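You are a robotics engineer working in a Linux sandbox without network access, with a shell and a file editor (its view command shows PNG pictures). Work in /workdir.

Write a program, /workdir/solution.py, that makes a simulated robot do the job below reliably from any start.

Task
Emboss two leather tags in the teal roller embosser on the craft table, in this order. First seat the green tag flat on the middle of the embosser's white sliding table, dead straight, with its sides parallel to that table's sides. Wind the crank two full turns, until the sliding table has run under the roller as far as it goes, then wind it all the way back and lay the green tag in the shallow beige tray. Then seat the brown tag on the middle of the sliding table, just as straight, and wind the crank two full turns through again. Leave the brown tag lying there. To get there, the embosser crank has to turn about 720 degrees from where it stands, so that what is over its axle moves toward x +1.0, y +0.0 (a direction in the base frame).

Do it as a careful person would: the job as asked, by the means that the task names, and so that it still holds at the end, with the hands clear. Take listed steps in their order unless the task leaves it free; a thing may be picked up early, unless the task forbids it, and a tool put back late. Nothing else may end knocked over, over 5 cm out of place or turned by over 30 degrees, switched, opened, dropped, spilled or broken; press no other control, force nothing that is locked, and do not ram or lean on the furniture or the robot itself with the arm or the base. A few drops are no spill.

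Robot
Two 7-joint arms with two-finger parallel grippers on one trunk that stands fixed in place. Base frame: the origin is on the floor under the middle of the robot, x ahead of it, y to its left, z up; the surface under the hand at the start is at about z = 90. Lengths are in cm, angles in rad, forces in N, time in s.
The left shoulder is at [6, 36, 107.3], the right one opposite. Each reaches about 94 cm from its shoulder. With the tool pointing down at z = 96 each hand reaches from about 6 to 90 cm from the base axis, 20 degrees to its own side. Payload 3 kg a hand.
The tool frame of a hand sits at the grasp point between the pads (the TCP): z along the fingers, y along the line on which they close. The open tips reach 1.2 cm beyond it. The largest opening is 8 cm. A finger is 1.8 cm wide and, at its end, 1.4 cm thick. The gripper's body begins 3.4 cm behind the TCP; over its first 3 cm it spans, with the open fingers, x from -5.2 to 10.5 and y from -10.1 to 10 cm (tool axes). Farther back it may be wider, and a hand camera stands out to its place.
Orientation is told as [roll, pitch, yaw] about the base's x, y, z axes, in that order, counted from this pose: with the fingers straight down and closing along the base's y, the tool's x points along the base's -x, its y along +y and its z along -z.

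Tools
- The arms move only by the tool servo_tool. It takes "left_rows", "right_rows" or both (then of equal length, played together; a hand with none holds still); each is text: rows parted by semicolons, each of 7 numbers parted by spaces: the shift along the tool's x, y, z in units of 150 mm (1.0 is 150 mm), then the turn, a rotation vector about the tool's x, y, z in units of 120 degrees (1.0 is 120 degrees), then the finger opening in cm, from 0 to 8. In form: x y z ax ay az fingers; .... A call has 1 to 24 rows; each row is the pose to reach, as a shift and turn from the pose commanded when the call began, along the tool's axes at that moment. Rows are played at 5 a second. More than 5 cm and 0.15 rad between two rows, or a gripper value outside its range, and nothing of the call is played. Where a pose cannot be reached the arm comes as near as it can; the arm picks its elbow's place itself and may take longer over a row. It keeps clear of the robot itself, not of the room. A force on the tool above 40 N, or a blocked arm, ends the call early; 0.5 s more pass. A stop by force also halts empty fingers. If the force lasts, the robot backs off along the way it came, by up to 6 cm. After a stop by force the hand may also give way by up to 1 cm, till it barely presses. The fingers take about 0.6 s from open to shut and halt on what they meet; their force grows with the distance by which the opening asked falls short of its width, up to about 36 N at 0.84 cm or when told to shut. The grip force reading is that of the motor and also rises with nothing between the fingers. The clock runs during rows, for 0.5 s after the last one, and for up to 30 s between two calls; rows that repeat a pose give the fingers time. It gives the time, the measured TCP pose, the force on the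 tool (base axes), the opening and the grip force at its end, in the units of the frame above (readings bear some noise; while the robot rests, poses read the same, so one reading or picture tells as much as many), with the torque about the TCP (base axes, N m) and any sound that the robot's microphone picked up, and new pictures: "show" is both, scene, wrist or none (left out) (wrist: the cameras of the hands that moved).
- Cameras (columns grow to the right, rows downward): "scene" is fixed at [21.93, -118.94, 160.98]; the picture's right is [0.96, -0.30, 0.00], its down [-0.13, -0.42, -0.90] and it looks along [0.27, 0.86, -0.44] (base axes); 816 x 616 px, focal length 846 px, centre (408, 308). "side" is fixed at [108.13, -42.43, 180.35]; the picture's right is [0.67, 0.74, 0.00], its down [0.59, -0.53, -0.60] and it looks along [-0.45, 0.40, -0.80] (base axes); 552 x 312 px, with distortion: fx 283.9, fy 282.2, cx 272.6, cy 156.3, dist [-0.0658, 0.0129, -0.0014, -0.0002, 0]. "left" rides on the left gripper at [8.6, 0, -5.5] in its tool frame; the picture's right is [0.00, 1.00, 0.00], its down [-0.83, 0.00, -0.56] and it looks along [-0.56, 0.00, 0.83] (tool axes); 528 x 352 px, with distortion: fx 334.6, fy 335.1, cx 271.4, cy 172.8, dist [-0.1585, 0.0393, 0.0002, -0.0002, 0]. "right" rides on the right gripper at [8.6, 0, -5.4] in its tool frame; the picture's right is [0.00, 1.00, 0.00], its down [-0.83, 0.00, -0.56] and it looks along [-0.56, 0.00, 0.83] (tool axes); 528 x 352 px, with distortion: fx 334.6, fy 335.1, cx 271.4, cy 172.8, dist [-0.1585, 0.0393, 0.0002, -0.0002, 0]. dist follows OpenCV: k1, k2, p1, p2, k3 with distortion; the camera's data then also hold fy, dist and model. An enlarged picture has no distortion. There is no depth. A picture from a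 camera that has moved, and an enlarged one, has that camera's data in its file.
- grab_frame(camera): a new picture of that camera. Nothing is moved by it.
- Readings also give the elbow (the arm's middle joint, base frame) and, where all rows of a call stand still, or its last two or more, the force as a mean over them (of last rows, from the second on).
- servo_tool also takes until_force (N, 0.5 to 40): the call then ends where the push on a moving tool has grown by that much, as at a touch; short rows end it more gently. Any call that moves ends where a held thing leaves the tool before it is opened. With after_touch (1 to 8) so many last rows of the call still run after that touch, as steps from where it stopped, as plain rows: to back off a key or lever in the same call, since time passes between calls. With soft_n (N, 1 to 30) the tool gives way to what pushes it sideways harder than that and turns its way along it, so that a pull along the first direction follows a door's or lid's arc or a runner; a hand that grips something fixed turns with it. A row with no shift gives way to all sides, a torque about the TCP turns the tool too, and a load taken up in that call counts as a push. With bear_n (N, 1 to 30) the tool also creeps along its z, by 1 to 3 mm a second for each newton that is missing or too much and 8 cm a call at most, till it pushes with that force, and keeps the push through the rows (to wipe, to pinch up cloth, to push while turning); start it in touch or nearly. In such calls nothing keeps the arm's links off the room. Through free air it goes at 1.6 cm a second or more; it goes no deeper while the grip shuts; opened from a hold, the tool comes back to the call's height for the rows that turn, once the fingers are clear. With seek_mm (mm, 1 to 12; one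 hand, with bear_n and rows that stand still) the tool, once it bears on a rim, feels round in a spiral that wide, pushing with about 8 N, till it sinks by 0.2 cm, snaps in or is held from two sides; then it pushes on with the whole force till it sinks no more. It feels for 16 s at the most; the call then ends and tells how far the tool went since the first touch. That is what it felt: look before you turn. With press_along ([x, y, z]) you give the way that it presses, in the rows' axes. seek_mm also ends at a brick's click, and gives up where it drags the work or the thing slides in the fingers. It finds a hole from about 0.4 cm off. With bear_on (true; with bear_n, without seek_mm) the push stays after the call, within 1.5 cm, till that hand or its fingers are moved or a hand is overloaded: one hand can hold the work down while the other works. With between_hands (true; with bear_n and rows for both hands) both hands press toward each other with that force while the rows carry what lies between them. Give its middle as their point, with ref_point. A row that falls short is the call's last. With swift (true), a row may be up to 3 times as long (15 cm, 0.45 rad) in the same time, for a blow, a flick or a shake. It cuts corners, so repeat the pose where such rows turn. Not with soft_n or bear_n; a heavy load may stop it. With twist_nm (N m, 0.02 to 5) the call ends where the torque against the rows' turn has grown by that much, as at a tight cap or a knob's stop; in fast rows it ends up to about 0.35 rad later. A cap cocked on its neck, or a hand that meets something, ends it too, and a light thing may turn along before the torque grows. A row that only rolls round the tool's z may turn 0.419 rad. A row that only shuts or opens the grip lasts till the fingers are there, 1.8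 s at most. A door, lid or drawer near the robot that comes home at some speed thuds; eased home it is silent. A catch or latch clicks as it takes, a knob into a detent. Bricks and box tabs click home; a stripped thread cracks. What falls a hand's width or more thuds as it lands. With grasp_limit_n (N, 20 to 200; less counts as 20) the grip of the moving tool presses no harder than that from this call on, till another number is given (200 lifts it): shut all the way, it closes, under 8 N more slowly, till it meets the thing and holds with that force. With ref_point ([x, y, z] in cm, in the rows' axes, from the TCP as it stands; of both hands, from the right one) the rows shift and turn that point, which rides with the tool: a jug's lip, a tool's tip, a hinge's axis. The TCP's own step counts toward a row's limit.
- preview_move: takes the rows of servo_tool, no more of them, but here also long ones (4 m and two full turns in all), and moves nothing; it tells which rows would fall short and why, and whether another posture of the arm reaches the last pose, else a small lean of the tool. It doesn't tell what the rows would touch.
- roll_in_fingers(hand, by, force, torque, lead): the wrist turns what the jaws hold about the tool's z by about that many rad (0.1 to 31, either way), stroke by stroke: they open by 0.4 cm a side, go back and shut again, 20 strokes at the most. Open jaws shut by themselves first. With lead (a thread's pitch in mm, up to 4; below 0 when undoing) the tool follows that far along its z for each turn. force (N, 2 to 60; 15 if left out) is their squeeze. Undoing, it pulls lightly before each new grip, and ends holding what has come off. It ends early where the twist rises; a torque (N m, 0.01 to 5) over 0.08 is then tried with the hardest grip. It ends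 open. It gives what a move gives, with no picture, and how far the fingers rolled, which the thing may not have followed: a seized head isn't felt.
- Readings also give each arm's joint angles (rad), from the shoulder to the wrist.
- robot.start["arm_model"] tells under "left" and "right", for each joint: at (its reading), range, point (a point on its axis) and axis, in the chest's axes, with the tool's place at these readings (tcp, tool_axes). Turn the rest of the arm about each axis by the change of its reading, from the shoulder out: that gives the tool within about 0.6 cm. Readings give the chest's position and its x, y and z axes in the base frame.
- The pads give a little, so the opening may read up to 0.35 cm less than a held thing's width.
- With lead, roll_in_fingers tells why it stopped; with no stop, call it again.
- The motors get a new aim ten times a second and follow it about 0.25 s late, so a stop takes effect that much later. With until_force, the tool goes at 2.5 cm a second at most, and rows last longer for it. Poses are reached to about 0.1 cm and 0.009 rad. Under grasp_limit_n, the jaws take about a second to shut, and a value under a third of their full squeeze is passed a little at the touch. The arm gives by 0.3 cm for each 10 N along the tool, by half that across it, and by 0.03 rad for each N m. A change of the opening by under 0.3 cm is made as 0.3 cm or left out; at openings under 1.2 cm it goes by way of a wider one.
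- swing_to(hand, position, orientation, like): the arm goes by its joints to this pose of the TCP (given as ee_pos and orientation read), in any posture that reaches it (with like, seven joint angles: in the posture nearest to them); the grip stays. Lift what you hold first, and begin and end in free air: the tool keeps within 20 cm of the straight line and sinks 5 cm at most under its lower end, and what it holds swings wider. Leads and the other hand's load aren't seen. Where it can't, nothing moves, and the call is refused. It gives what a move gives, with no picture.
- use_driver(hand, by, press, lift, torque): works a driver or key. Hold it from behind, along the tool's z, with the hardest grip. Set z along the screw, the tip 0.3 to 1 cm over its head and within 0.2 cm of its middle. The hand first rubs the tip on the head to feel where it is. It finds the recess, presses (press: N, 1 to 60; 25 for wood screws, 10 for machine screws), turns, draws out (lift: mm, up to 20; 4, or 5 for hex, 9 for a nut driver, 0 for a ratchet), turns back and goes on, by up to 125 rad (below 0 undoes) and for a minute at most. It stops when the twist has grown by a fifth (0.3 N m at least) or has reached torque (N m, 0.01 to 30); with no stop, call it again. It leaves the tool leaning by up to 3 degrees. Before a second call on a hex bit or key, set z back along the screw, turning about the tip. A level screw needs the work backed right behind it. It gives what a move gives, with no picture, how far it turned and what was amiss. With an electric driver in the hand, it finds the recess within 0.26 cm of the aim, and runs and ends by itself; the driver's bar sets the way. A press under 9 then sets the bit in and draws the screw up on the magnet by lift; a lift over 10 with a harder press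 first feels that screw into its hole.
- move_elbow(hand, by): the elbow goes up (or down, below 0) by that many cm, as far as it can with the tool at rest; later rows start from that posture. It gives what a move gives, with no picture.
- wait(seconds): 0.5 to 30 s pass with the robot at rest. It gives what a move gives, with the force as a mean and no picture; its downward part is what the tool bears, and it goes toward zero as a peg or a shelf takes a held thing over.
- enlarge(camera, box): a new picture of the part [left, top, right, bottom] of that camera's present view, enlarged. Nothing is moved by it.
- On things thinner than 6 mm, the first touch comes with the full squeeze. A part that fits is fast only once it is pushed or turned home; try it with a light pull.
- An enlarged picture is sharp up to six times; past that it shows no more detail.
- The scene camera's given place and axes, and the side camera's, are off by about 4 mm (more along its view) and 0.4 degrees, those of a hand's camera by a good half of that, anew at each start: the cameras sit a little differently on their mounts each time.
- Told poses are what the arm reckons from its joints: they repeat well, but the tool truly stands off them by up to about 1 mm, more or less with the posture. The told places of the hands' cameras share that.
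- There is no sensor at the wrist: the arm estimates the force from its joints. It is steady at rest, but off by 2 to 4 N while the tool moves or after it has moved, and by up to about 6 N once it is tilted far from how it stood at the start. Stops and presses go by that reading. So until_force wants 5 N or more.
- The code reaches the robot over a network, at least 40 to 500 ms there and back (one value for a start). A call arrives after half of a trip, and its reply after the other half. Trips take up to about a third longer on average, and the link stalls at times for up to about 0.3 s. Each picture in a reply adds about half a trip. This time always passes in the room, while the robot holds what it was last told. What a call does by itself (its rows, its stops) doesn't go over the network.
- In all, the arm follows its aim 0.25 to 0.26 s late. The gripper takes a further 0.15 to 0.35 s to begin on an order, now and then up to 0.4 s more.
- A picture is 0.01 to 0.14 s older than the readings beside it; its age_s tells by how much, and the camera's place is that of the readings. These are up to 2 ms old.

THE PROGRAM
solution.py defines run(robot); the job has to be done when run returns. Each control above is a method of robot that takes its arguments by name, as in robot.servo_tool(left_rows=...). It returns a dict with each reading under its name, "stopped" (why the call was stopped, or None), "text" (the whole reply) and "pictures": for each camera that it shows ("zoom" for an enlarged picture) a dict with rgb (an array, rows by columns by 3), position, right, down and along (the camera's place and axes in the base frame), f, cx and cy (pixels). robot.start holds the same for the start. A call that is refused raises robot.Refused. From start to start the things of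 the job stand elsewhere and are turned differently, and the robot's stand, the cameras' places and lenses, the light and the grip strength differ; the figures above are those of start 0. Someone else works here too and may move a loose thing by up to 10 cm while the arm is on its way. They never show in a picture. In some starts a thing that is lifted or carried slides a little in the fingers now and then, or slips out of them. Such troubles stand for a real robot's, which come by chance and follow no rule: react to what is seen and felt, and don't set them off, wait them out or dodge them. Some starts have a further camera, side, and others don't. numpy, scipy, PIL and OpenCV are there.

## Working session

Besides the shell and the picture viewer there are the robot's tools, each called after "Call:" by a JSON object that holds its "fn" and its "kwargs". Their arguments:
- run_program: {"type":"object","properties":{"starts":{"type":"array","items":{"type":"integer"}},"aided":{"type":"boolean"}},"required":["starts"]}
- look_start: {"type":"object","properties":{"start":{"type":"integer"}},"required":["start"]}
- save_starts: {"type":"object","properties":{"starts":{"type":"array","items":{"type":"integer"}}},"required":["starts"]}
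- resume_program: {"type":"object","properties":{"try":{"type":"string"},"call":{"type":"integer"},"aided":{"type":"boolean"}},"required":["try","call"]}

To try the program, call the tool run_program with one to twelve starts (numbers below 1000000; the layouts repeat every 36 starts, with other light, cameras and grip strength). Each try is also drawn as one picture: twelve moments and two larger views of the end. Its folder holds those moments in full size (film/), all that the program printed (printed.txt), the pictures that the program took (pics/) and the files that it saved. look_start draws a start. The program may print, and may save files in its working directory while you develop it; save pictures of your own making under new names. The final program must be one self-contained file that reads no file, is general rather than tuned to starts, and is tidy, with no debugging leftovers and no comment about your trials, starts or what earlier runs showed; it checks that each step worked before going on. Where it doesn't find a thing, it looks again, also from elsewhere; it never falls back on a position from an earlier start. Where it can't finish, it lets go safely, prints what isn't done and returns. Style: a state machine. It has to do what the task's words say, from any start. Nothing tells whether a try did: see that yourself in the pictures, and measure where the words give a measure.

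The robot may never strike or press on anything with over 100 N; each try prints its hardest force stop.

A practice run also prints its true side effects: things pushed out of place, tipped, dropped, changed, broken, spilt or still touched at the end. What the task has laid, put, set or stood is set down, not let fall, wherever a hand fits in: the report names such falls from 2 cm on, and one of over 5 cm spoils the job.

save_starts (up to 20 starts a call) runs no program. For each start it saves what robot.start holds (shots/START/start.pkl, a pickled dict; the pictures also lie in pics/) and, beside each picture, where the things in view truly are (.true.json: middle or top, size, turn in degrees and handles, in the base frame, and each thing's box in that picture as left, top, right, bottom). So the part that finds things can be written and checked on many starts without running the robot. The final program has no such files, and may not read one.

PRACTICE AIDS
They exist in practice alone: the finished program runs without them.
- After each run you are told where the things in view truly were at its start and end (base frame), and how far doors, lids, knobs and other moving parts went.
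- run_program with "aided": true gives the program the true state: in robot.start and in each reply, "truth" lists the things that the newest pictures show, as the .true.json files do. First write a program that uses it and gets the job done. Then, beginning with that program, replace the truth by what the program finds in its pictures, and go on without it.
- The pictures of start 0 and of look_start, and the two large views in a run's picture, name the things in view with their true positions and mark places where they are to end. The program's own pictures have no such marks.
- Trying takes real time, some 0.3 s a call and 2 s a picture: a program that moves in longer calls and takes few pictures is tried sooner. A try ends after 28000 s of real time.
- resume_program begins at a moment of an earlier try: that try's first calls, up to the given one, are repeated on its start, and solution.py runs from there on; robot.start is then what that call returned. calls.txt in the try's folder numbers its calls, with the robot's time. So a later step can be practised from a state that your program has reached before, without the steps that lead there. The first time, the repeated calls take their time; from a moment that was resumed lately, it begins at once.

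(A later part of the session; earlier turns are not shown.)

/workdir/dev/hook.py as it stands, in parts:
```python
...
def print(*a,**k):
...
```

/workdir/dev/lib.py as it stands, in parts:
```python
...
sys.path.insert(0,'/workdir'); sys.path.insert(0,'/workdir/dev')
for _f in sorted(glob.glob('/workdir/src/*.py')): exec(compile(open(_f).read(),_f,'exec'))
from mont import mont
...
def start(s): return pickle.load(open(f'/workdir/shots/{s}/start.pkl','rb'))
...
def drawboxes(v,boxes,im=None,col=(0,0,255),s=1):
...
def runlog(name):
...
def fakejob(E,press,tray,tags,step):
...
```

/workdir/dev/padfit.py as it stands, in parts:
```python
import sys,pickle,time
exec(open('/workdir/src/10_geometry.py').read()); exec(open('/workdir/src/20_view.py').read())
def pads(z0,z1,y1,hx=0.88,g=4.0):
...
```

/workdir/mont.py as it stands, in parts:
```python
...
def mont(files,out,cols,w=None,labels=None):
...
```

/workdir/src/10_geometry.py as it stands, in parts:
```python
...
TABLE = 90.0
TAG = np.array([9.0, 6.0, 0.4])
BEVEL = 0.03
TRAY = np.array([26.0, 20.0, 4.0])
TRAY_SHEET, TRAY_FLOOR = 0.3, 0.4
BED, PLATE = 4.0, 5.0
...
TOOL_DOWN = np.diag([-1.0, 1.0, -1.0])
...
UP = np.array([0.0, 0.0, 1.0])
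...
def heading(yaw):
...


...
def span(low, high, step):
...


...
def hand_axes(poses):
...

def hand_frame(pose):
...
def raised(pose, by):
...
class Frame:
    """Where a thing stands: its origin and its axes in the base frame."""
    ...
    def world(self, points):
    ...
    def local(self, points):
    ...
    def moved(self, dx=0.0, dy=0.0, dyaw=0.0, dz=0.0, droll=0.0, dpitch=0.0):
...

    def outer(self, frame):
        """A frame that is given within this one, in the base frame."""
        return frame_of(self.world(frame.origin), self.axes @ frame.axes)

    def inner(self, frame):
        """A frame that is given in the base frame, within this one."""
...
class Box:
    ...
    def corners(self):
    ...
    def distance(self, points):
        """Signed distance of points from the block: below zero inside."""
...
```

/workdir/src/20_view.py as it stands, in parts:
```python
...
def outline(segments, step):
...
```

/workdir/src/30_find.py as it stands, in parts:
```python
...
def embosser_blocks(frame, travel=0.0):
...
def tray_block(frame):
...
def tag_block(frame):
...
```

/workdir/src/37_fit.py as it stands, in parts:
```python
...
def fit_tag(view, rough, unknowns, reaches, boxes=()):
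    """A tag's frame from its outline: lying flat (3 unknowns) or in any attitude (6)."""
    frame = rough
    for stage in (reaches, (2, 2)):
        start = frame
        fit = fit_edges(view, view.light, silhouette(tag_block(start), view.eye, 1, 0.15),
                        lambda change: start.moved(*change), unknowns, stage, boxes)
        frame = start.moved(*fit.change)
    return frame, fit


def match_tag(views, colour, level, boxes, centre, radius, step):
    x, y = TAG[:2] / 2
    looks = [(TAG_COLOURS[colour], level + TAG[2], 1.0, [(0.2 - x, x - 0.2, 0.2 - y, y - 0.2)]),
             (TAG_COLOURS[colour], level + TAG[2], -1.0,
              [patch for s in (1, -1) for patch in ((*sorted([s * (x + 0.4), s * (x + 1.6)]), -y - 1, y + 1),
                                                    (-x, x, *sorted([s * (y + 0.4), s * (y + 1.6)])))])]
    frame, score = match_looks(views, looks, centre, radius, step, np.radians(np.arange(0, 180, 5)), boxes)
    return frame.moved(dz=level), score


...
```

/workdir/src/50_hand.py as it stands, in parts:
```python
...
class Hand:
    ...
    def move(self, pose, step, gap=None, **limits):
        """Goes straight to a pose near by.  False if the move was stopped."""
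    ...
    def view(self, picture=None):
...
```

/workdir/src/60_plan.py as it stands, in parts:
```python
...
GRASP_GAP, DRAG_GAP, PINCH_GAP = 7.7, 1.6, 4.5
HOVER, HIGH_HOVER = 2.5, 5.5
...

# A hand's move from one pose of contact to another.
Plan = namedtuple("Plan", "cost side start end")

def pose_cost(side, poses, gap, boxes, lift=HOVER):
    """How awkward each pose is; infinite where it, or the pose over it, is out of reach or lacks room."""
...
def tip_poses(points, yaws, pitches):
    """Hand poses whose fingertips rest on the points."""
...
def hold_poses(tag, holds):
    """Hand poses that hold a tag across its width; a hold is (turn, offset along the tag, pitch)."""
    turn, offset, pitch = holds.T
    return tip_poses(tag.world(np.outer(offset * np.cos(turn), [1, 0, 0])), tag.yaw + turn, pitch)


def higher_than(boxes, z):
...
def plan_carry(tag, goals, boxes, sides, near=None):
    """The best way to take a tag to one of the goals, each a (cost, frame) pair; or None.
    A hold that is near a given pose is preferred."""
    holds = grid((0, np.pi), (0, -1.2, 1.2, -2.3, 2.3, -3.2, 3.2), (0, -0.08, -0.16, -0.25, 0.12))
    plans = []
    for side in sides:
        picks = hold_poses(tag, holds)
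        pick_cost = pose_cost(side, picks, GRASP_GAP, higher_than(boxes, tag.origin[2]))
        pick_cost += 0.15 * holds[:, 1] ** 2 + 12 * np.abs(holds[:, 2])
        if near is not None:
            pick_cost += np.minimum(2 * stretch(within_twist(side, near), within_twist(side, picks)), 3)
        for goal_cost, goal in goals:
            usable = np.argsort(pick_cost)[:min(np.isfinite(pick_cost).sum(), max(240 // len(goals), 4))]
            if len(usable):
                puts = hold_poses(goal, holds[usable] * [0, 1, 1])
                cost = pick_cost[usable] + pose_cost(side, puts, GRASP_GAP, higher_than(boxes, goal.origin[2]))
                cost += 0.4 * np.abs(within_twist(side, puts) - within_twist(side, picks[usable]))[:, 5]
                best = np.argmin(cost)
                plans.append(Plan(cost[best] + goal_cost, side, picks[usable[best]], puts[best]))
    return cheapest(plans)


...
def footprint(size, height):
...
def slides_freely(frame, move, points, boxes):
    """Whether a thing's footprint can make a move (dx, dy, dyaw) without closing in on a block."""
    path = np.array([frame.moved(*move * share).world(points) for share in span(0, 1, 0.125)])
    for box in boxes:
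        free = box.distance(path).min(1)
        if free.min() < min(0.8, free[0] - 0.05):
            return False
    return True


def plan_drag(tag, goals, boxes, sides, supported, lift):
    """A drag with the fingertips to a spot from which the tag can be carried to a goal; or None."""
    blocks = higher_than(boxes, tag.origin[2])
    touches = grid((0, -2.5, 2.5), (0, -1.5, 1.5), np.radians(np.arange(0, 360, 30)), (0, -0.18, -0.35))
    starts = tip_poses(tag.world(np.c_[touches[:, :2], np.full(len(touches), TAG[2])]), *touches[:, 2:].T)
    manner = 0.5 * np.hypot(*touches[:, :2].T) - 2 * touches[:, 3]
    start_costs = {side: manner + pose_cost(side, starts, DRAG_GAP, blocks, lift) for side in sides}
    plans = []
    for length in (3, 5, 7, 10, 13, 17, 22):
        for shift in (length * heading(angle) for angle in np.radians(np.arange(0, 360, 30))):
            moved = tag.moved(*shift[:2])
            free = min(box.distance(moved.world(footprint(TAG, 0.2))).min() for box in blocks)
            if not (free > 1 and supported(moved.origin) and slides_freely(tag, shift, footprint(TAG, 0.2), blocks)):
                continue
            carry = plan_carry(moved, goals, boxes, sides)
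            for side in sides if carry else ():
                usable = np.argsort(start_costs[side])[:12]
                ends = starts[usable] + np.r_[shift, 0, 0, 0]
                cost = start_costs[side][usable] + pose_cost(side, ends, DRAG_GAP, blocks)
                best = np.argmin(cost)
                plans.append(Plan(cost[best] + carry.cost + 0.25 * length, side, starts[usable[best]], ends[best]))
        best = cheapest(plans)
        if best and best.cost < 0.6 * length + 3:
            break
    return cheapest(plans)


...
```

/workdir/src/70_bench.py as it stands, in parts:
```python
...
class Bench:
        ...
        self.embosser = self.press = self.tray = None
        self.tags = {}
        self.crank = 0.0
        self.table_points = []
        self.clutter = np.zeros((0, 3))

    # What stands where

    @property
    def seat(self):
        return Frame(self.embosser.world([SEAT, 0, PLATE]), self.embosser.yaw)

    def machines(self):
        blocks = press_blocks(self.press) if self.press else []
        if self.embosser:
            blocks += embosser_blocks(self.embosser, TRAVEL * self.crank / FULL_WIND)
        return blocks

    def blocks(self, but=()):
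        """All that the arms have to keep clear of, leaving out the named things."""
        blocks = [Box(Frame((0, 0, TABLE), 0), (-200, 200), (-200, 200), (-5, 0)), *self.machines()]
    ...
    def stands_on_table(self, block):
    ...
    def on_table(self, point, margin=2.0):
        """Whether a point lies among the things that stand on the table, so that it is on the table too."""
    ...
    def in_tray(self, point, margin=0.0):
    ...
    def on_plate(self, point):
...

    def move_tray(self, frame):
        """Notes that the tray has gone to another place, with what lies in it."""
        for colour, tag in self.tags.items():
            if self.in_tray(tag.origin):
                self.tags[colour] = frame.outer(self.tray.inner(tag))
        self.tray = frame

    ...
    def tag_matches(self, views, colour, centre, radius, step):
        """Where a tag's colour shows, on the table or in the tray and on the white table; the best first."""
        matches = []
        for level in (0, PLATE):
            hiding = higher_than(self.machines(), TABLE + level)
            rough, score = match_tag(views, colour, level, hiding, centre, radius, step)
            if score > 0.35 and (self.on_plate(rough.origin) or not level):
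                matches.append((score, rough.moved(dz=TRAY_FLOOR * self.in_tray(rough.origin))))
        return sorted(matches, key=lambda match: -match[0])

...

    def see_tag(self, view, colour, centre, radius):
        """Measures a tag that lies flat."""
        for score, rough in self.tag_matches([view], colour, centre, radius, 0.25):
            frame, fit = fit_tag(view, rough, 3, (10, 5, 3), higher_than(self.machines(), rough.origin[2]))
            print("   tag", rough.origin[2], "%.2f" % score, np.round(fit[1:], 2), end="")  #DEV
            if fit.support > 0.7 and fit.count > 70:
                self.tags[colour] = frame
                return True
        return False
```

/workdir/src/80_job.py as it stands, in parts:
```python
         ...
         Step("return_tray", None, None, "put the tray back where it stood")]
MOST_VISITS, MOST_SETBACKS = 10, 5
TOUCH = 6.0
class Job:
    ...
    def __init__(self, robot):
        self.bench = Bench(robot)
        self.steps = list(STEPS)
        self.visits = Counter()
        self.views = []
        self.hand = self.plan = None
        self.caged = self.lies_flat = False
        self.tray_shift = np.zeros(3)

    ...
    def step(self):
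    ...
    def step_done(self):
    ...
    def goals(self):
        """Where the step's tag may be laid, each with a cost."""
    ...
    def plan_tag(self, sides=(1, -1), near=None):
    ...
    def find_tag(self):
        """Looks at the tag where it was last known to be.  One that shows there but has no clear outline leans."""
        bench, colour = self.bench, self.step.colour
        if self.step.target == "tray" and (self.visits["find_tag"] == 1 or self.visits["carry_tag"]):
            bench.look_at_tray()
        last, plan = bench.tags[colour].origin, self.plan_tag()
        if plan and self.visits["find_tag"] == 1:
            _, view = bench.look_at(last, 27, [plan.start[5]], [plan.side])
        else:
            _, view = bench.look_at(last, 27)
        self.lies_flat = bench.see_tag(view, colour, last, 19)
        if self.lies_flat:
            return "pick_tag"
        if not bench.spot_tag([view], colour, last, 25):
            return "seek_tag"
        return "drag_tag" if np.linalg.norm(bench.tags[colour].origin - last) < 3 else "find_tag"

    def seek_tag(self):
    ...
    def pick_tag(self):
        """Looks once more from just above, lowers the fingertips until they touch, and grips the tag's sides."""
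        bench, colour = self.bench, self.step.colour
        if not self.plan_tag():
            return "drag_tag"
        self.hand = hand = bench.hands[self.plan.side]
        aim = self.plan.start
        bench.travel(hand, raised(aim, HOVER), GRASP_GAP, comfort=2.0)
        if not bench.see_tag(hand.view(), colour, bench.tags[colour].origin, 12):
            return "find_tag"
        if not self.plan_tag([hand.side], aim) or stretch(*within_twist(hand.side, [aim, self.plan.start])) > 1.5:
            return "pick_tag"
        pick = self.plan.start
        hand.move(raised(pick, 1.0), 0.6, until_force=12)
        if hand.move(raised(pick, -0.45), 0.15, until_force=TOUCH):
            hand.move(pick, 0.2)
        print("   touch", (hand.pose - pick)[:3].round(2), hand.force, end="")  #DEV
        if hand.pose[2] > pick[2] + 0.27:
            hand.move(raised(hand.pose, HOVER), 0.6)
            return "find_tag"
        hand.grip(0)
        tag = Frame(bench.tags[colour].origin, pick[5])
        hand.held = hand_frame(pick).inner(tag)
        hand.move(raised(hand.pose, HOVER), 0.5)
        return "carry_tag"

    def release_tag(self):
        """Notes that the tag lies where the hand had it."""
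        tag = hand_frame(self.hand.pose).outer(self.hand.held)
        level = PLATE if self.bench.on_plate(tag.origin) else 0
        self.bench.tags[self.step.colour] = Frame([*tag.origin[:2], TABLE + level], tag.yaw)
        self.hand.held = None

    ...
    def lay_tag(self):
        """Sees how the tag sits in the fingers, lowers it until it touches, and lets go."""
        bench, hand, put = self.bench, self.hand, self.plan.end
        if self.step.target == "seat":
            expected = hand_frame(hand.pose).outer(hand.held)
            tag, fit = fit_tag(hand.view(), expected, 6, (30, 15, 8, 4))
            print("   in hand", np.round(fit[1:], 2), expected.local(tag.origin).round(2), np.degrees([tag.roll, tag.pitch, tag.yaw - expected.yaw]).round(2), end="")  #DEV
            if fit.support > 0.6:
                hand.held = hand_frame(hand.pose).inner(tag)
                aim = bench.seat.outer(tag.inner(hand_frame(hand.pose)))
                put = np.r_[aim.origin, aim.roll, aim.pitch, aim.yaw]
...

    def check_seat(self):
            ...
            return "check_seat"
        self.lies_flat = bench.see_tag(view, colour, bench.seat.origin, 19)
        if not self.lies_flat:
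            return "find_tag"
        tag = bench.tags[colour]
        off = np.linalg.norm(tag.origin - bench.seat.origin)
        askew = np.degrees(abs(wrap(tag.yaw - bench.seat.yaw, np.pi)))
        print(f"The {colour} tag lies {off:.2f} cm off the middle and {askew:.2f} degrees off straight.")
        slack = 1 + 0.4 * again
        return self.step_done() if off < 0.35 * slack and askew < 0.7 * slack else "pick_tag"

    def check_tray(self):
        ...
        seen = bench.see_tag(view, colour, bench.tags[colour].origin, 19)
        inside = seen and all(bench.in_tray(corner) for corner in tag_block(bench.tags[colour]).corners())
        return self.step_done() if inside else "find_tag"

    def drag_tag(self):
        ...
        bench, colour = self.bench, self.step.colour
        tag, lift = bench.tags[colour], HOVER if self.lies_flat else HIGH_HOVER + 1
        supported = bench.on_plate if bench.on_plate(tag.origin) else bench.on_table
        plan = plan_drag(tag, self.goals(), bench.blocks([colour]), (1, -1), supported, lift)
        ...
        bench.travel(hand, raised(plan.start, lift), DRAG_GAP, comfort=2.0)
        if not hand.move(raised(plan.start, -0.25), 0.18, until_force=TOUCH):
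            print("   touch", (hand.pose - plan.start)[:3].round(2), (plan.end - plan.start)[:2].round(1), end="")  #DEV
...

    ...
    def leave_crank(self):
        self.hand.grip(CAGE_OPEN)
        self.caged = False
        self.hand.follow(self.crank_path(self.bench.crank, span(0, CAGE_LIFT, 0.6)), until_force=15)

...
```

```bash
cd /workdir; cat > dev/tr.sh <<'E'
#!/bin/bash
# compact trace
grep -v '^    E ' /workdir/runs/$1/trace.txt | grep -v '^$' | sed 's/\. / /g; s/  */ /g; s/\[ /[/g; s/ t[0-9]*\]/]/; s/\.\]/]/g; s/ tray score [0-9.]*//g; s/The tag is not in the fingers.//' | tr '\n' ' ' | sed 's/\[find_tag/\n[find/g; s/_tag//g; s/\[clear_tray/\n[clear/g' | cut -c1-${2:-330}; echo
E
chmod +x dev/tr.sh; dev/tr.sh 010_start11 | head -24;  dev/tr.sh 010_start5 250
```

```text
[survey c0] plate [1 0.39 197 ]Done: find the embosser, the tray and the tags. 
[find c6] T [([51.8, 34.4, 90.2], 120.0, 0)] tag 90.0 0.99 [1 0.26 180 ] [pick c9] tag 90.0 1.00 [1 0.29 180 ] touch [-0.02 0.02 0 ] [-0.3 -0.6 -0.5]  DROP at [-18.8 5.4 7.2] [lost c18] 
[find c19] T [([38.6, 20.4, 90.2], 151.0, 0)] tag 90.0 0.99 [0.86 0.78 180 ] [pick c21] tag 90.0 0.99 [1 0.26 180 ] touch [0.02 0.01 -0.04] [-0.5 -0.7 2.3]  DROP at [-19.8 3.7 7 ] [lost c31] 
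[find c32] T [([41.2, 18.6, 92.3], 103.0, 24)] tag 90.0 0.88 [0.54 1.14 155 ] 
[find c34] T [([41.2, 18.6, 92.3], 103.0, 24)] tag 90.0 0.88 [0.5 1.2 151 ] [drag c36] touch [0.04 0.05 2.17] [0 10] 
[find c42] T [([41.4, 25.7, 90.2], 105.0, 0)] tag 90.0 0.98 [1 0.17 180 ] [pick c46] tag 90.0 0.98 [1 0.35 180 ] touch [0.03 0.03 -0.04] [-0.2 0.8 2.7]  DROP at [-18.9 9.6 6.4] [lost c56] 
[find c57] T [([45.4, 27.9, 90.2], 100.0, 0)] tag 90.0 0.99 [1 0.29 180 ] [pick c61] tag 90.0 0.99 [1 0.56 180 ] touch [-0.06 0.06 -0.03] [-0.1 0.6 2.3] [carry c69] [lay c70] in hand [0.77 0.83 154 ] [0.32 -0.07 0.05] [-0.21 -2.65 -0.85] touch [0.005 -0.045 -0.152 -0.006 -0.006 0.004] [-1.1 0.8 4.3] [check_seat c75] plate [1 0.2
[find c93] T [] T [([53.5, 14.9, 95.2], 90.0, 0)] tag 95.0 0.99 [1 0.25 180 ] [pick c99] tag 95.0 0.99 [1 0.26 180 ] touch [-0.08 0.08 -0.04] [0.1 -0.4 2 ]  DROP at [-4.4 -34.1 5.9] [lost c108] 
[find c109] T [([61.1, -22.7, 92.2], -1.0, 26)] T [([61.1, -22.7, 92.2], -1.0, 26)] tag 90.0 0.99 [0.7 1 180 ] 
[find c113] T [([61.1, -22.7, 92.2], -1.0, 26)] T [([61.1, -22.7, 92.2], -1.0, 26)] tag 90.0 0.98 [0.71 0.84 180 ] [pick c117] tag 90.0 0.69 [0.24 1.25 180 ] 
[find c119] T [([61.1, -22.7, 92.2], -1.0, 26)] T [([61.1, -22.7, 92.2], -1.0, 26)] tag 90.0 0.99 [0.69 0.88 180 ] [drag c123]Setback in drag: the green tag is out of the hands' reach [recover c123] 
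[find c125] T [([61.1, -22.7, 92.2], -1.0, 26)] T [([61.1, -22.7, 92.2], -1.0, 26)] tag 90.0 0.99 [0.69 0.9 180 ] [drag c129]Setback in drag: the green tag is out of the hands' reach [recover c129] 
[find c131] T [([61.1, -22.7, 92.2], -1.0, 26)] T [([61.1, -22.7, 92.2], -1.0, 26)] tag 90.0 0.99 [0.7 0.9 180 ] [drag c135]Setback in drag: the green tag is out of the hands' reach [recover c135] 
[find c137] T [([61.1, -22.7, 92.2], -1.0, 26)] T [([61.1, -22.7, 92.2], -1.0, 26)] tag 90.0 0.99 [0.69 0.88 180 ] [drag c141]Setback in drag: the green tag is out of the hands' reach [recover c141] 
[find c143] T [([61.1, -22.7, 92.2], -1.0, 26)] T [([61.1, -22.7, 92.2], -1.0, 26)] tag 90.0 0.99 [0.7 0.88 180 ] [drag c147]Setback in drag: the green tag is out of the hands' reach [recover c147] 
[find c149] T [([61.1, -22.7, 92.2], -1.0, 26)] T [([61.1, -22.7, 92.2], -1.0, 26)] tag 90.0 0.99 [0.7 0.88 180 ] [drag c153]Setback in drag: the green tag is out of the hands' reach [recover c153] 
[find c155] T [([61.1, -22.7, 92.2], -1.0, 26)] T [([61.1, -22.7, 92.2], -1.0, 26)] tag 90.0 0.99 [0.71 0.93 180 ] [pick c159] tag 90.0 0.69 [0.24 1.26 180 ] 
[find c161] T [([61.1, -22.7, 92.2], -1.0, 26)] T [([61.1, -22.7, 92.2], -1.0, 26)] tag 90.0 0.99 [0.69 0.95 180 ] [drag c165]Setback in drag: the green tag is out of the hands' reach [recover c165] 
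[find c167] T [([61.1, -22.7, 92.2], -1.0, 26)] T [([61.1, -22.7, 92.2], -1.0, 26)] tag 90.0 0.99 [0.69 0.95 180 ] [drag c171]Setback in drag: the green tag is out of the hands' reach [finish c171]Not done: lay the green tag in the tray. Not done: seat the brown tag on the sliding table. END calls 174 t 396.2 max elbow dev 14.8 

[survey c0] plate [1 0.54 197 ]Done: find the embosser, the tray and the tags. 
[find c5] T [([69.9, -42.1, 90.2], -38.0, 0)] tag 90.0 1.00 [1 0.27 180 ] [pick c7] [drag c7] 
[find c10] T [([69.9, -42.1, 90.2], -38.0, 0)] tag 90.0 1.00 [1 0.3 180 ] [pick c12] [drag c12] touch [0.03 0.03 0.05] [2.5 4.3] 
[find c16] T [([72.4, -37.9, 90.2], -38.0, 0)] tag 90.0 1.00 [1 0.4 180 ] [pick c18] tag 90.0 1.00 [1 0.63 180 ] touch [-0.01 -0.02 0.04] [-0.2 0.4 1.1]  DROP at [-14.1 9.6 10 ] [lost c27] 
[find c28] tag 90.0 0.97 [1 0.26 180 ] [pick c30] [drag c30] 
[find c35] T [([48.1, -27.8, 90.2], 42.0, 180)] tag 90.0 0.98 [1 0.32 180 ] [pick c39] [drag c39] 
[find c44] T [([48.1, -27.8, 90.2], 42.0, 180)] tag 90.0 0.97 [1 0.29 180 ] [pick c48] [drag c48] 
[find c53] tag 90.0 0.98 [1 0.25 180 ] [pick c57] [drag c57] 
[find c62] T [([48.1, -27.8, 90.2], 42.0, 180)] tag 90.0 0.97 [1 0.23 180 ] [pick c66] [drag c66] 
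[find c71] T [([48.1, -27.8, 90.2], 42.0, 180)] tag 90.0 0.98 [1 0.29 180 ] [pick c75] [drag c75] 
[find c80] tag 90.0 0.98 [1 0.3 180 ] [pick c84] [drag c84] 
[find c89] T [([48.1, -27.7, 90.2], 42.0, 180)] tag 90.0 0.98 [1 0.28 180 ] [pick c93] [drag c93] 
[find c98] T [([48.1, -27.7, 90.2], 42.0, 180)] tag 90.0 0.98 [1 0.32 180 ] [pick c102] [drag c102] touch [0.06 -0.07 0.02] [4.3 2.5] 
[find c108] tag 90.0 1.00 [1 0.29 180 ] [pick c112] tag 90.0 0.99 [1 0.58 180 ] touch [0.08 0.03 0.05] [-0.6 -0.4 -1 ]  DROP at [-14.9 9.7 7 ] [lost c120] 
[find c121] T [([46.2, -28.6, 90.2], 46.0, 180)] tag 90.0 0.92 [1 0.28 164 ] [pick c123] [drag c123] 
[find c128] T [([46.2, -28.6, 90.2], 46.0, 180)] tag 90.0 0.92 [1 0.2 164 ] [pick c132] [drag c132] 
[find c137] tag 90.0 0.92 [1 0.33 165 ] [pick c141] [drag c141] 
[find c146] T [([46.1, -28.4, 90.2], 46.0, 180)] tag 90.0 0.92 [1 0.33 165 ] [pick c150] [drag c150] 
[find c155] tag 90.0 0.92 [1 0.36 166 ] [pick c159] [drag c159] 
[find c164] tag 90.0 0.92 [1 0.32 166 ] [pick c168] [drag c168] 
[find c173] T [([46.1, -28.4, 90.2], 46.0, 180)] tag 90.0 0.92 [1 0.28 166 ] [pick c177] [drag c177] 
[find c182] T [([46.1, -28.4, 90.2], 46.0, 180)] tag 90.0 0.92 [1 0.27 166 ] [pick c186] [drag c186] 
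[find c191] T [([46.1, -28.4, 90.2], 46.0, 180)] tag 90.0 0.92 [1 0.34 166 ] [pick c195] [drag c195] 
[find c200] T [([46.1, -28.3, 90.2], 46.0, 180)] tag 90.0 0.93 [1 0.32 166 ] [pick c204] [drag c204] 
[find c209] T [([46.1, -28.3, 90.2], 46.0, 180)] tag 90.0 0.92 [1 0.3 166 ] [pick c213] [drag c213] 
[find c218] T [([46.0, -28.3, 90.2], 46.0, 180)] tag 90.0 0.92 [1 0.32 167 ] [pick c222] [drag c222] 
[find c227] T [([46.0, -28.2, 90.2], 46.0, 180)] tag 90.0 0.92 [1 0.33 167 ] [pick c231] [drag c231] 
[find c236] T [([46.0, -28.2, 90.2], 46.0, 180)] tag 90.0 0.93 [1 0.28 167 ] [pick c240] [drag c240] 
[find c245] T [([46.1, -28.2, 90.2], 46.0, 180)] tag 90.0 0.93 [1 0.31 167 ] [pick c249] [drag c249] touch [0.04 -0.08 0.03] [3.5 6.1] 
[find c255] T [([49.5, -22.1, 90.2], 46.0, 180), ([59.5, -10.3, 90.2], -98.0, 0)] tag 90.0 1.00 [1 0.3 180 ] [pick c259] tag 90.0 1.00 [1 0.49 180 ] touch [0.02 0.02 0.04] [-1.4 0 -1.1]  DROP at [-14.7 9.7 6.9] [lost c267] 
[find c268] T [([46.1, -29.0, 90.2], 51.0, 180)] tag 90.0 0.89 [1 0.35 161 ] [pick c270] [drag c270] 
[find c275] tag 90.0 0.89 [1 0.35 160 ] [pick c279] [drag c279] 
[find c284] tag 90.0 0.88 [1 0.35 159 ] [pick c288] [drag c288] touch [0.05 -0.09 0.03] [3.5 6.1] 
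[find c294] tag 90.0 1.00 [1 0.27 180 ] [pick c298] tag 90.0 1.00 [1 0.54 180 ] touch [0.08 0.08 0.04] [-0.4 -0.8 -1.9] [carry c304] [lay c305] in hand [0.97 0.39 110 ] [-0.02 0.07 -0.01] [0.04 0.26 -0.03] touch [0.039 0.028 0.007 0.003 -0.004 0 ] [-
[find c312] tag 95.0 0.97 [1 0.29 180 ] [pick c316] tag 95.0 0.83 [1 0.41 138 ] [pick c318] tag 95.0 0.79 [1 0.5 180 ] touch [-0.01 -0.01 0.04] [-1 -0.6 -1.1]  DROP at [6.5 -12 20 ] [lost c326] 
[find c327] T [([41.9, -78.4, 90.6], -77.0, 0)] T [([41.9, -78.4, 90.6], -77.0, 0)] tag 90.4 0.88 [1 0.28 178 ] [pick c331] [drag c331] touch [0.02 -0.03 0.05] [2.6 1.5] 
[find c335] T [([44.4, -76.9, 90.6], -77.0, 0)] T [([44.4, -76.9, 90.6], -77.0, 0)] tag 90.4 1.00 [1 0.27 180 ] [pick c339] tag 90.4 0.97 [1 0.55 180 ] touch [0.07 0.03 0.07] [-0.8 0.2 -0.9]  DROP at [12.8 -24.6 3.5] [lost c347] 
[find c348] T [([41.2, -75.9, 90.6], -150.0, 0)] T [([41.2, -75.9, 90.6], -150.0, 0)] tag 90.4 1.00 [1 0.35 180 ] [pick c352] tag 90.4 0.98 [1 0.72 180 ] touch [-0.01 0.02 0.04] [-1.2 2.1 5.1]  DROP at [13.1 -24.9 5.3] [lost c360] 
[find c361] T [([41.2, -76.1, 90.6], -166.0, 0)] T [([41.2, -76.1, 90.6], -166.0, 0)] tag 90.4 1.00 [1 0.4 180 ] [pick c365] tag 90.4 0.98 [1 0.53 180 ] touch [0.06 0.05 0.05] [0.1 1.4 0.2] [carry c371]  !!STOP 372 stopped in row 3 (right hand): the 
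[find c373] T [([41.6, -76.3, 90.6], -155.0, 0)] T [([41.6, -76.3, 90.6], -155.0, 0)] tag 90.4 1.00 [1 0.4 180 ] [pick c377] tag 90.4 0.98 [1 0.7 180 ] touch [0.05 0.01 0.04] [-1.2 1.5 -1.1] [carry c383] [lay c384] touch [-0.012 -0.043 0.06 0 -0.002 
[find c390] T [([59.5, -10.3, 90.2], -98.0, 0)] tag 90.0 1.00 [1 0.5 180 ] [pick c393] tag 90.0 1.00 [1 0.84 180 ] touch [0.04 0.02 0.05] [0.3 0.8 -2.1]  !!STOP 400 stopped in row 8 (right hand): the held thing left the tool; the commanded pose is no
[find c401] T [([56.0, -15.7, 90.2], -107.0, 0)] tag 90.0 0.99 [1 0.28 180 ] [pick c403] tag 90.0 1.00 [1 0.6 180 ] touch [-0.01 0.03 0.03] [-0.3 -0.7 -2 ]  DROP at [-12.2 11.6 6.6] [lost c411] 
[find c412] T [([50.8, -30.5, 90.2], -158.0, 0)] tag 90.0 0.97 [1 0.32 180 ] [pick c414] tag 90.0 0.97 [1 0.34 180 ] touch [0.12 0.01 0.05] [0.5 -0.3 3.1]  DROP at [-11.6 10.6 6.6] [lost c424] 
[find c425] T [([49.9, -33.2, 90.2], -137.0, 0)] tag 90.0 0.85 [0.78 0.93 164 ] [pick c429] [drag c429] 
[find c434] T [([49.9, -33.1, 90.2], -137.0, 0)] tag 90.0 0.85 [0.77 0.94 164 ] [pick c438] [drag c438] 
[find c443] T [([49.9, -33.1, 90.2], -137.0, 0)] tag 90.0 0.85 [0.79 0.95 163 ] [pick c447] [drag c447] touch [0.06 -0.07 0.03] [3.5 6.1] 
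[find c453] T [([53.3, -27.1, 90.2], -137.0, 0)] tag 90.0 0.99 [1 0.39 180 ] [pick c457] tag 90.0 0.99 [1 0.56 180 ] touch [0.08 -0.05 0.07] [0 -0.4 -1 ] [carry c463] [lay c464] in hand [0.75 1 141 ] [-0.15 0.08 -0.03] [0.35 0.67 0.28] touch [0.017 -
```

```bash
cd /workdir && grep -A2 'lay_tag c70' runs/010_start11/trace.txt | cut -c1-250; cat > /tmp/p.py <<'E'
exec(open('/workdir/dev/lib.py').read())
L=runlog('010_start11'); T=L['T']; ims=[]; seen=0
for i,w in enumerate(L['views']):
    tt=[t for t in (w['truth'] or []) if t['name']=='leather tag' and np.linalg.norm(np.array(t['centre'][:2])-w['pose'][:2])<16]
    if w['state']=='lay_tag' and not ims:
        pass
    if w['state']=='lay_tag' and w['n']<80:
        v=w['get'](); p=w['pose']; t=tt[0]; print(t,p.round(3))
        ex=Frame([*t['centre'][:2],t['centre'][2]-.2],p[5]); fr,fit=fit_tag(v,ex,6,(30,15,8,4)); print(ex.local(fr.origin).round(2),np.degrees([fr.roll,fr.pitch,fr.yaw-ex.yaw]).round(2),fit[1:])
        ims.append(drawboxes(v,[tag_block(fr)],s=1.4))
    if tt and 5<tt[0].get('tilt',0)<170 and w['state'] in('find_tag','pick_tag') and w['n']<122:
        v=w['get'](); t=tt[0]; r,sc=match_tag([v],'green',0,embosser_blocks(T['E']),np.array(t['centre']),12,.25)
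        f3,a=fit_tag(v,r,3,(10,5,3)); f6,b=fit_tag(v,r.moved(dz=1),6,(20,15,10,5,3))
        print(w['n'],w['state'],t['centre'],t['tilt'],'rough',r.origin.round(1),'flat %.2f'%a.support,'6dof %.2f'%b.support,f6.origin.round(1),np.degrees([f6.roll,f6.pitch]).round(0))
        if w['n'] in(34,113,118,119) or w['state']=='pick_tag': ims.append(drawboxes(v,[tag_block(f6)],s=1.4))
mont(ims[:4],'v/a.png',2,600)
j=fakejob(T['E'],T['press'],T['tray'],{'green':Frame([61.1,-22.7,90],np.radians(89)),'brown':T['brown']},4); b=j.bench
for block in (*b.machines(), tray_block(b.tray), tag_block(T['brown'])):
    if block.low[2]==0: b.stands_on_table(block)
tag=b.tags['green']; blocks=higher_than(b.blocks(['green']),90)
for ang in range(0,360,30):
    o=[]
    for Ln in (3,5,7,10,13,17):
        sh=Ln*heading(np.radians(ang)); m=tag.moved(*sh[:2]); free=min(box.distance(m.world(footprint(TAG,.2))).min() for box in blocks)
        ok=[free>1,b.on_table(m.origin),slides_freely(tag,sh,footprint(TAG,.2),blocks)]
        o.append(''.join('01'[int(x)] for x in ok)+('c' if all(ok) and plan_carry(m,j.goals(),b.blocks(['green']),(1,-1)) else '-'))
    print(ang,*o)
E
python /tmp/p.py
```

```text
[lay_tag c70 t186]   in hand [  0.77   0.83 154.  ] [ 0.32 -0.07  0.05] [-0.21 -2.65 -0.85]   touch [ 0.005 -0.045 -0.152 -0.006 -0.006  0.004] [-1.1  0.8  4.3]
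[check_seat c75 t193]   plate [  1.     0.28 197.  ]   tag 95.0 0.91 [  1.     0.26 180.  ]The green tag lies 0.47 cm off the middle and 0.70 degrees off straight.

34 find_tag [41.2, 18.6, 92.3] 24 rough [41.4 19.4 90. ] flat 0.44 6dof 0.88 [41.2 18.6 92.2] [ -6. -24.]
36 find_tag [41.2, 18.6, 92.3] 24 rough [41.2 18.8 90. ] flat 0.39 6dof 0.89 [41.2 18.7 92.1] [ -6. -24.]
{'name': 'leather tag', 'centre': [53.3, 15.0, 97.7], 'size': [6.0, 9.0, 0.4], 'yaw': 89.0, 'tilt': 1, 'foot_top_z': [97.4, 97.9]} [49.89  15.07  98.86   0.002 -0.246 -0.002]
[ 0.4  -0.    0.01] [-0.29 -2.64 -0.96] (0.7922077922077922, 0.8340272844154131, 154)
111 find_tag [61.1, -22.7, 92.2] 26 rough [ 61.6 -22.4  90. ] flat 0.59 6dof 1.00 [ 61.2 -22.5  92. ] [ -0. -26.]
113 find_tag [61.1, -22.7, 92.2] 26 rough [ 61.4 -22.2  90. ] flat 0.70 6dof 0.98 [ 61.  -22.5  92.1] [  0. -26.]
115 find_tag [61.1, -22.7, 92.2] 26 rough [ 61.6 -22.4  90. ] flat 0.55 6dof 1.00 [ 61.1 -22.5  92. ] [ -0. -26.]
117 find_tag [61.1, -22.7, 92.2] 26 rough [ 61.4 -22.2  90. ] flat 0.71 6dof 0.97 [ 61.  -22.6  92. ] [ -0. -26.]
119 pick_tag [61.1, -22.7, 92.2] 26 rough [ 60.8 -22.2  90. ] flat 0.38 6dof 0.75 [ 60.9 -22.5  92.1] [ -0. -27.]
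121 find_tag [61.1, -22.7, 92.2] 26 rough [ 61.6 -22.4  90. ] flat 0.57 6dof 1.00 [ 61.1 -22.5  92. ] [ -0. -26.]
0 011- 011- 011- 011- 011- 010-
30 010- 010- 010- 010- 010- 010-
60 010- 010- 010- 010- 110- 110-
90 010- 010- 010- 110- 110- 111-
120 010- 010- 010- 010- 010- 010-
150 010- 010- 010- 010- 110- 110-
180 010- 010- 010- 110- 110- 110-
210 110- 010- 010- 010- 010- 010-
240 110- 010- 010- 010- 010- 010-
270 110- 010- 010- 010- 010- 010-
300 110- 010- 010- 010- 010- 010-
330 110- 110- 010- 010- 010- 010-
```

View /workdir/v/a.png

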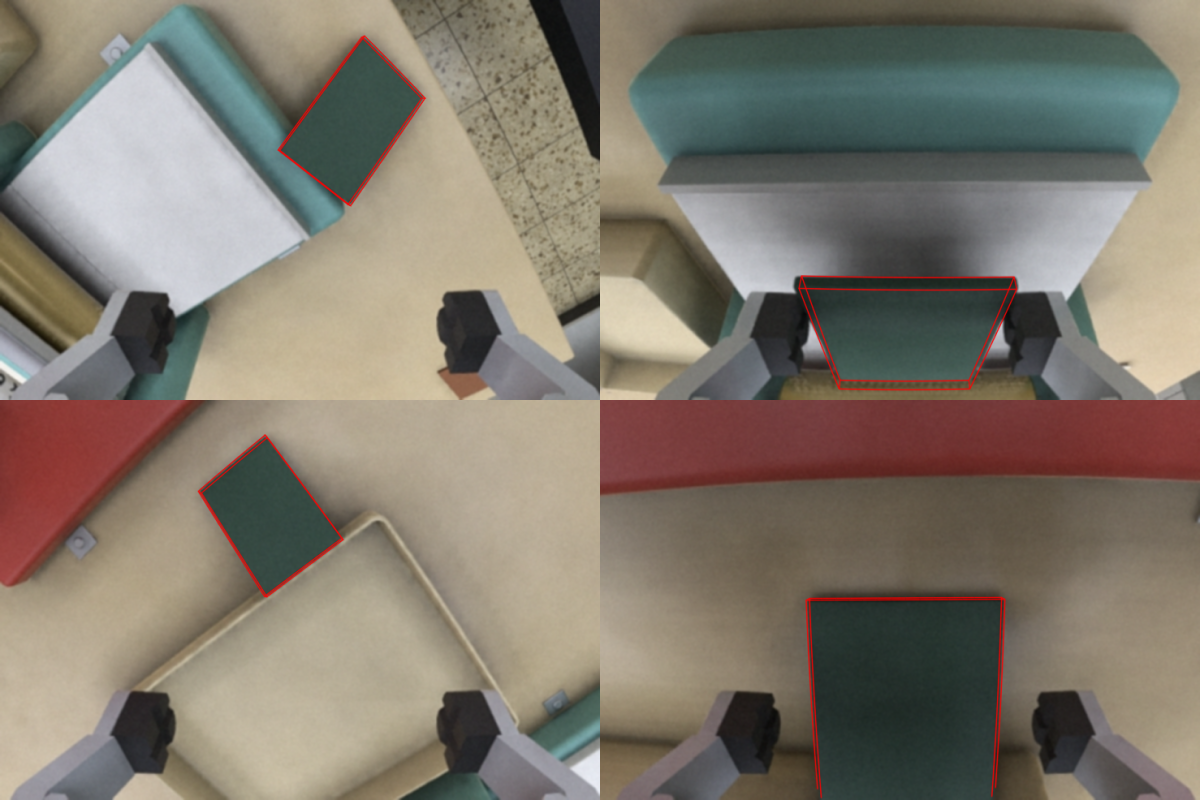

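```bash
cd /workdir && cat >> dev/lib.py <<'E'
E
cat > dev/ed.py <<'E'
def sub(f,a,b):
    f='/workdir/src/'+f; s=open(f).read(); assert a in s,(f,a); open(f,'w').write(s.replace(a,b,1))
def between(f,a,b,new):
    f='/workdir/src/'+f; s=open(f).read(); i=s.index(a); j=s.index(b,i) if b else len(s); open(f,'w').write(s[:i]+new+s[j:])
E
python - <<'E'
exec(open('/workdir/dev/ed.py').read())
sub('10_geometry.py','''    def outer(self, frame):''','''    @property
    def tilt(self):
        return float(np.arccos(min(self.axes[2, 2], 1.0)))

    def outer(self, frame):''')
sub('37_fit.py','''lying flat (3 unknowns) or in any attitude (6)."""''','''lying flat (3 unknowns), at any height (4) or in any attitude (6)."""''')
sub('37_fit.py','''def match_tag(''','''def fit_lying_tag(view, rough, boxes):
    """A tag's frame, flat or leaning on something; None if neither fits the picture."""
    frame, fit = fit_tag(view, rough, 3, (10, 5, 3), boxes)
    print("   tag", rough.origin[2], np.round(fit[1:], 2), end="")  #DEV
    least = max(fit.support + 0.1, 0.7)
    for turn, roll in itertools.product((0, np.pi / 2), (0, 0.7, -0.7)) if fit.support < 0.9 else ():
        leaning, other = fit_tag(view, rough.moved(dyaw=turn, dz=1.5, droll=roll), 6, (20, 15, 10, 5, 3))
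        if other.support > least and leaning.tilt > LEAN and -0.7 < tag_block(leaning).corners()[:, 2].min() - TABLE < 6:
            frame, fit, least = leaning, other, other.support
            print(" lean", np.round(fit[1:], 2), frame.origin.round(1), np.degrees([frame.roll, frame.pitch]).round(), end="")  #DEV
    return frame if fit.support > 0.7 and fit.count > 70 else None


def fit_held_tag(view, expected):
    """The frame of a tag in the fingers, which may have slid or swung in them; or None."""
    for unknowns, least in ((4, 0.7), (6, 0.6)):
        frame, fit = fit_tag(view, expected, unknowns, (30, 15, 8, 4))
        print("   in hand", np.round(fit[1:], 2), expected.local(frame.origin).round(2), np.degrees([frame.roll, frame.pitch, frame.yaw - expected.yaw]).round(2), end="")  #DEV
        if fit.support > least:
            return frame
    return None


def match_tag(''')
sub('10_geometry.py','BEVEL = 0.03','BEVEL, LEAN = 0.03, 0.1')
f='60_plan.py'
sub(f,'''# A hand's move from one pose of contact to another.
Plan = namedtuple("Plan", "cost side start end")''','''# A hand's move of a tag from one pose of contact to another, and the frame that the tag has then.
Plan = namedtuple("Plan", "cost side start end goal")''')
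sub(f,'''    return tip_poses(tag.world(np.outer(offset * np.cos(turn), [1, 0, 0])), tag.yaw + turn, pitch)
''','''    local = tip_poses(np.outer(offset * np.cos(turn), [1, 0, 0]), turn, pitch)
    return np.c_[tag.world(local[:, :3]), Rotation.from_matrix(tag.axes @ hand_axes(local)).as_euler("xyz")]
''')
sub(f,'''(0, -0.08, -0.16, -0.25, 0.12))
    plans = []
    for side in sides:
        picks = hold_poses(tag, holds)
        pick_cost = pose_cost(side, picks, GRASP_GAP, higher_than(boxes, tag.origin[2]))
''','''(0, -0.08, -0.16, -0.25, 0.12))
    around = boxes if tag.tilt > LEAN else higher_than(boxes, tag.origin[2])
    picks, plans = hold_poses(tag, holds), []
    for side in sides if abs(tag.roll) < 0.2 else ():
        pick_cost = pose_cost(side, picks, GRASP_GAP, around)
''')
sub(f,'picks[usable[best]], puts[best]))','picks[usable[best]], puts[best], goal))')
sub(f,'starts[usable[best]], ends[best]))','starts[usable[best]], ends[best], moved))')
sub(f,'slides_freely(tag, shift, footprint(TAG, 0.2), blocks)','slides_freely(tag, shift, footprint(TAG / 2, 0.2), blocks)')
sub(f,'for share in span(0, 1, 0.125)])','for share in span(0, 1, 0.1)])')
f='70_bench.py'
between(f,'    def see_tag(',None,'''    def see_tag(self, view, colour, centre, radius):
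        """Measures a tag by its outline."""
        for _, rough in self.tag_matches([view], colour, centre, radius, 0.25):
            frame = fit_lying_tag(view, rough, higher_than(self.machines(), rough.origin[2]))
            if frame:
                self.tags[colour] = frame
                return True
        return False

''')
sub(f,'''    def move_tray(''','''    def flat_under(self, frame):
        """The frame of a tag that lies flat on whatever is under the given one."""
        level = PLATE if self.on_plate(frame.origin) else TRAY_FLOOR * self.in_tray(frame.origin)
        return Frame([*frame.origin[:2], TABLE + level], frame.yaw)

    def move_tray(''')
sub(f,"matches.append((score, rough.moved(dz=TRAY_FLOOR * self.in_tray(rough.origin))))","matches.append((score, self.flat_under(rough)))")
f='80_job.py'
sub(f,"self.caged = self.lies_flat = False","self.caged = False")
sub(f,'''One that shows there but has no clear outline leans."""''','''One whose outline stays unclear there is shifted."""''')
sub(f,'''        self.lies_flat = bench.see_tag(view, colour, last, 19)
        if self.lies_flat:
''','''        if bench.see_tag(view, colour, last, 19):
''')
sub(f,'''        return "drag_tag" if np.linalg.norm(bench.tags[colour].origin - last) < 3 else "find_tag"
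''','''        if np.linalg.norm((bench.tags[colour].origin - last)[:2]) > 3:
            return "find_tag"
        bench.tags[colour] = bench.tags[colour].moved(dz=2, droll=0.5)
        return "drag_tag"
''')
sub(f,'''        tag = Frame(bench.tags[colour].origin, pick[5])
        hand.held = hand_frame(pick).inner(tag)
''','''        hand.held = hand_frame(self.plan.end).inner(self.plan.goal)
''')
between(f,'''        tag = hand_frame(self.hand.pose).outer(self.hand.held)''','''        self.hand.held = None''','''        self.bench.tags[self.step.colour] = self.bench.flat_under(hand_frame(self.hand.pose).outer(self.hand.held))
''')
between(f,'''            expected = hand_frame(hand.pose).outer(hand.held)''','''                hand.held = hand_frame(hand.pose).inner(tag)''','''            tag = fit_held_tag(hand.view(), hand_frame(hand.pose).outer(hand.held))
            if tag:
''')
sub(f,'''        self.lies_flat = bench.see_tag(view, colour, bench.seat.origin, 19)
        if not self.lies_flat:
''','''        if not bench.see_tag(view, colour, bench.seat.origin, 19):
''')
sub(f,'''        return self.step_done() if off < 0.35 * slack and askew < 0.7 * slack else "pick_tag"''','''        return self.step_done() if off < 0.35 * slack and askew < 0.7 * slack and not tag.tilt else "pick_tag"''')
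sub(f,'''        inside = seen and all(bench.in_tray(corner) for corner in tag_block(bench.tags[colour]).corners())
        return self.step_done() if inside else "find_tag"
''','''        tag = bench.tags[colour]
        inside = all(bench.in_tray(corner) for corner in tag_block(tag).corners())
        return self.step_done() if seen and inside and not tag.tilt else "find_tag"
''')
between(f,'''        tag, lift = bench.tags[colour], HOVER if''','''        supported =''','''        tag = bench.flat_under(bench.tags[colour])
        lift = HIGH_HOVER + 1 if bench.tags[colour].tilt > LEAN else HOVER
''')
between(f,'''        if not hand.move(raised(plan.start, -0.25)''','''        hand.move(raised(hand.pose, HOVER), 0.6)''','''        hand.move(raised(plan.start, -0.45), 0.18, until_force=TOUCH)
        print("   touch", (hand.pose - plan.start)[:3].round(2), (plan.end - plan.start)[:2].round(1), end="")  #DEV
        down = -UP @ hand_axes(hand.pose) @ TOOL_DOWN
        hand.move(hand.pose + plan.end - plan.start, 0.4, bear_n=8, press_along=down.tolist())
        bench.tags[colour] = plan.goal
''')
sub(f,'MOST_VISITS, MOST_SETBACKS = 10, 5','MOST_VISITS, MOST_SETBACKS = 16, 6')
sub(f,'''        if plan and self.visits["find_tag"] == 1:''','''        if plan and self.visits["find_tag"] == 1:''')
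E
cat > /tmp/p.py <<'E'
exec(open('/workdir/dev/lib.py').read())
for name in('010_start11','010_start5'):
  L=runlog(name); T=L['T']
  for i,w in enumerate(L['views']):
    tt=[t for t in (w['truth'] or []) if t['name']=='leather tag' and np.linalg.norm(np.array(t['centre'][:2])-w['pose'][:2])<8]
    if w['state']=='lay_tag' and tt:
        v=w['get'](); p=w['pose']; t=tt[0]
        ex=Frame([*t['centre'][:2],t['centre'][2]-.2],p[5]); fit_held_tag(v,ex); print('  tilt',t['tilt'])
L=runlog('010_start11'); T=L['T']
j=fakejob(T['E'],T['press'],T['tray'],{'green':Frame([61.1,-22.7,90],np.radians(89)),'brown':T['brown']},4); b=j.bench
for block in (*b.machines(), tray_block(b.tray), tag_block(T['brown'])):
    if block.low[2]==0: b.stands_on_table(block)
for w in L['views']:
    if w['n'] in(34,111,119):
        t=time.time(); print(b.see_tag(w['get'](),'green',w['pose'][:3],19),'%.1f s'%(time.time()-t)); p=j.plan_tag(); print('   carry',p and (p.cost,p.side,p.start.round(2),p.end.round(2)))
        t=time.time(); p=plan_drag(b.flat_under(b.tags['green']),j.goals(),b.blocks(['green']),(1,-1),b.on_table,6.5); print('   drag',p and (p.cost,p.side,p.start.round(2),p.end.round(2)),'%.1f s'%(time.time()-t))
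E
python /tmp/p.py
```

```text
   in hand [  0.69   0.95 151.  ] [-0.87 -0.35  0.53] [ 0.    0.   -0.34]   in hand [  0.79   0.83 154.  ] [ 0.4  -0.    0.01] [-0.29 -2.64 -0.96]  tilt 1
   in hand [  0.88   0.73 122.  ] [ 0.06  0.11 -0.01] [ 0.    0.   -0.11]  tilt 0
   in hand [  1.     0.23 106.  ] [0.08 0.1  0.05] [ 0.    0.   -0.02]  tilt 180
   in hand [  0.95   0.58 111.  ] [0.12 0.17 0.04] [0.   0.   0.22]  tilt 0
   tag 90.0 [  0.52   1.13 157.  ] lean [  0.88   0.59 180.  ] [41.2 18.6 92.2] [ -6. -24.]True 0.4 s
   carry (np.float64(3.945461662010921), -1, array([40.74, 18.62, 93.29, -0.11, -0.42,  0.27]), array([ 68.36, -11.2 ,  91.6 ,   0.  ,   0.  ,   1.31]))
   drag (np.float64(9.773489537757271), -1, array([40.83, 18.63, 91.84,  0.  , -0.35,  0.  ]), array([40.83, 35.63, 91.84,  0.  , -0.35,  0.  ])) 1.1 s
   tag 90.0 [  0.61   1.23 175.  ] lean [  1.     0.16 172.  ] [ 61.2 -22.5  92. ] [ -0. -26.]True 0.4 s
   carry (np.float64(4.999757468839994), -1, array([ 61.16, -21.02,  94.11,   0.01,   0.46,  -1.58]), array([ 67.8 , -10.92,  91.6 ,   0.  ,   0.  ,   1.31]))
   drag (np.float64(6.643335420781984), -1, array([ 61.15, -22.55,  91.6 ,   0.  ,   0.  ,   1.57]), array([ 59.65, -25.15,  91.6 ,   0.  ,   0.  ,   1.57])) 1.3 s
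   tag 90.0 [  0.36   1.23 180.  ] lean [  0.76   0.77 121.  ] [ 60.9 -22.5  92.1] [ -1. -27.]True 0.3 s
   carry (np.float64(5.097773325461686), -1, array([ 60.93, -20.96,  94.19,   0.02,   0.47,  -1.58]), array([ 67.8 , -10.92,  91.6 ,   0.  ,   0.  ,   1.31]))
   drag (np.float64(6.639730520914086), -1, array([ 60.93, -22.46,  91.6 ,   0.  ,   0.  ,   1.57]), array([ 59.43, -25.06,  91.6 ,   0.  ,   0.  ,   1.57])) 0.9 s
```

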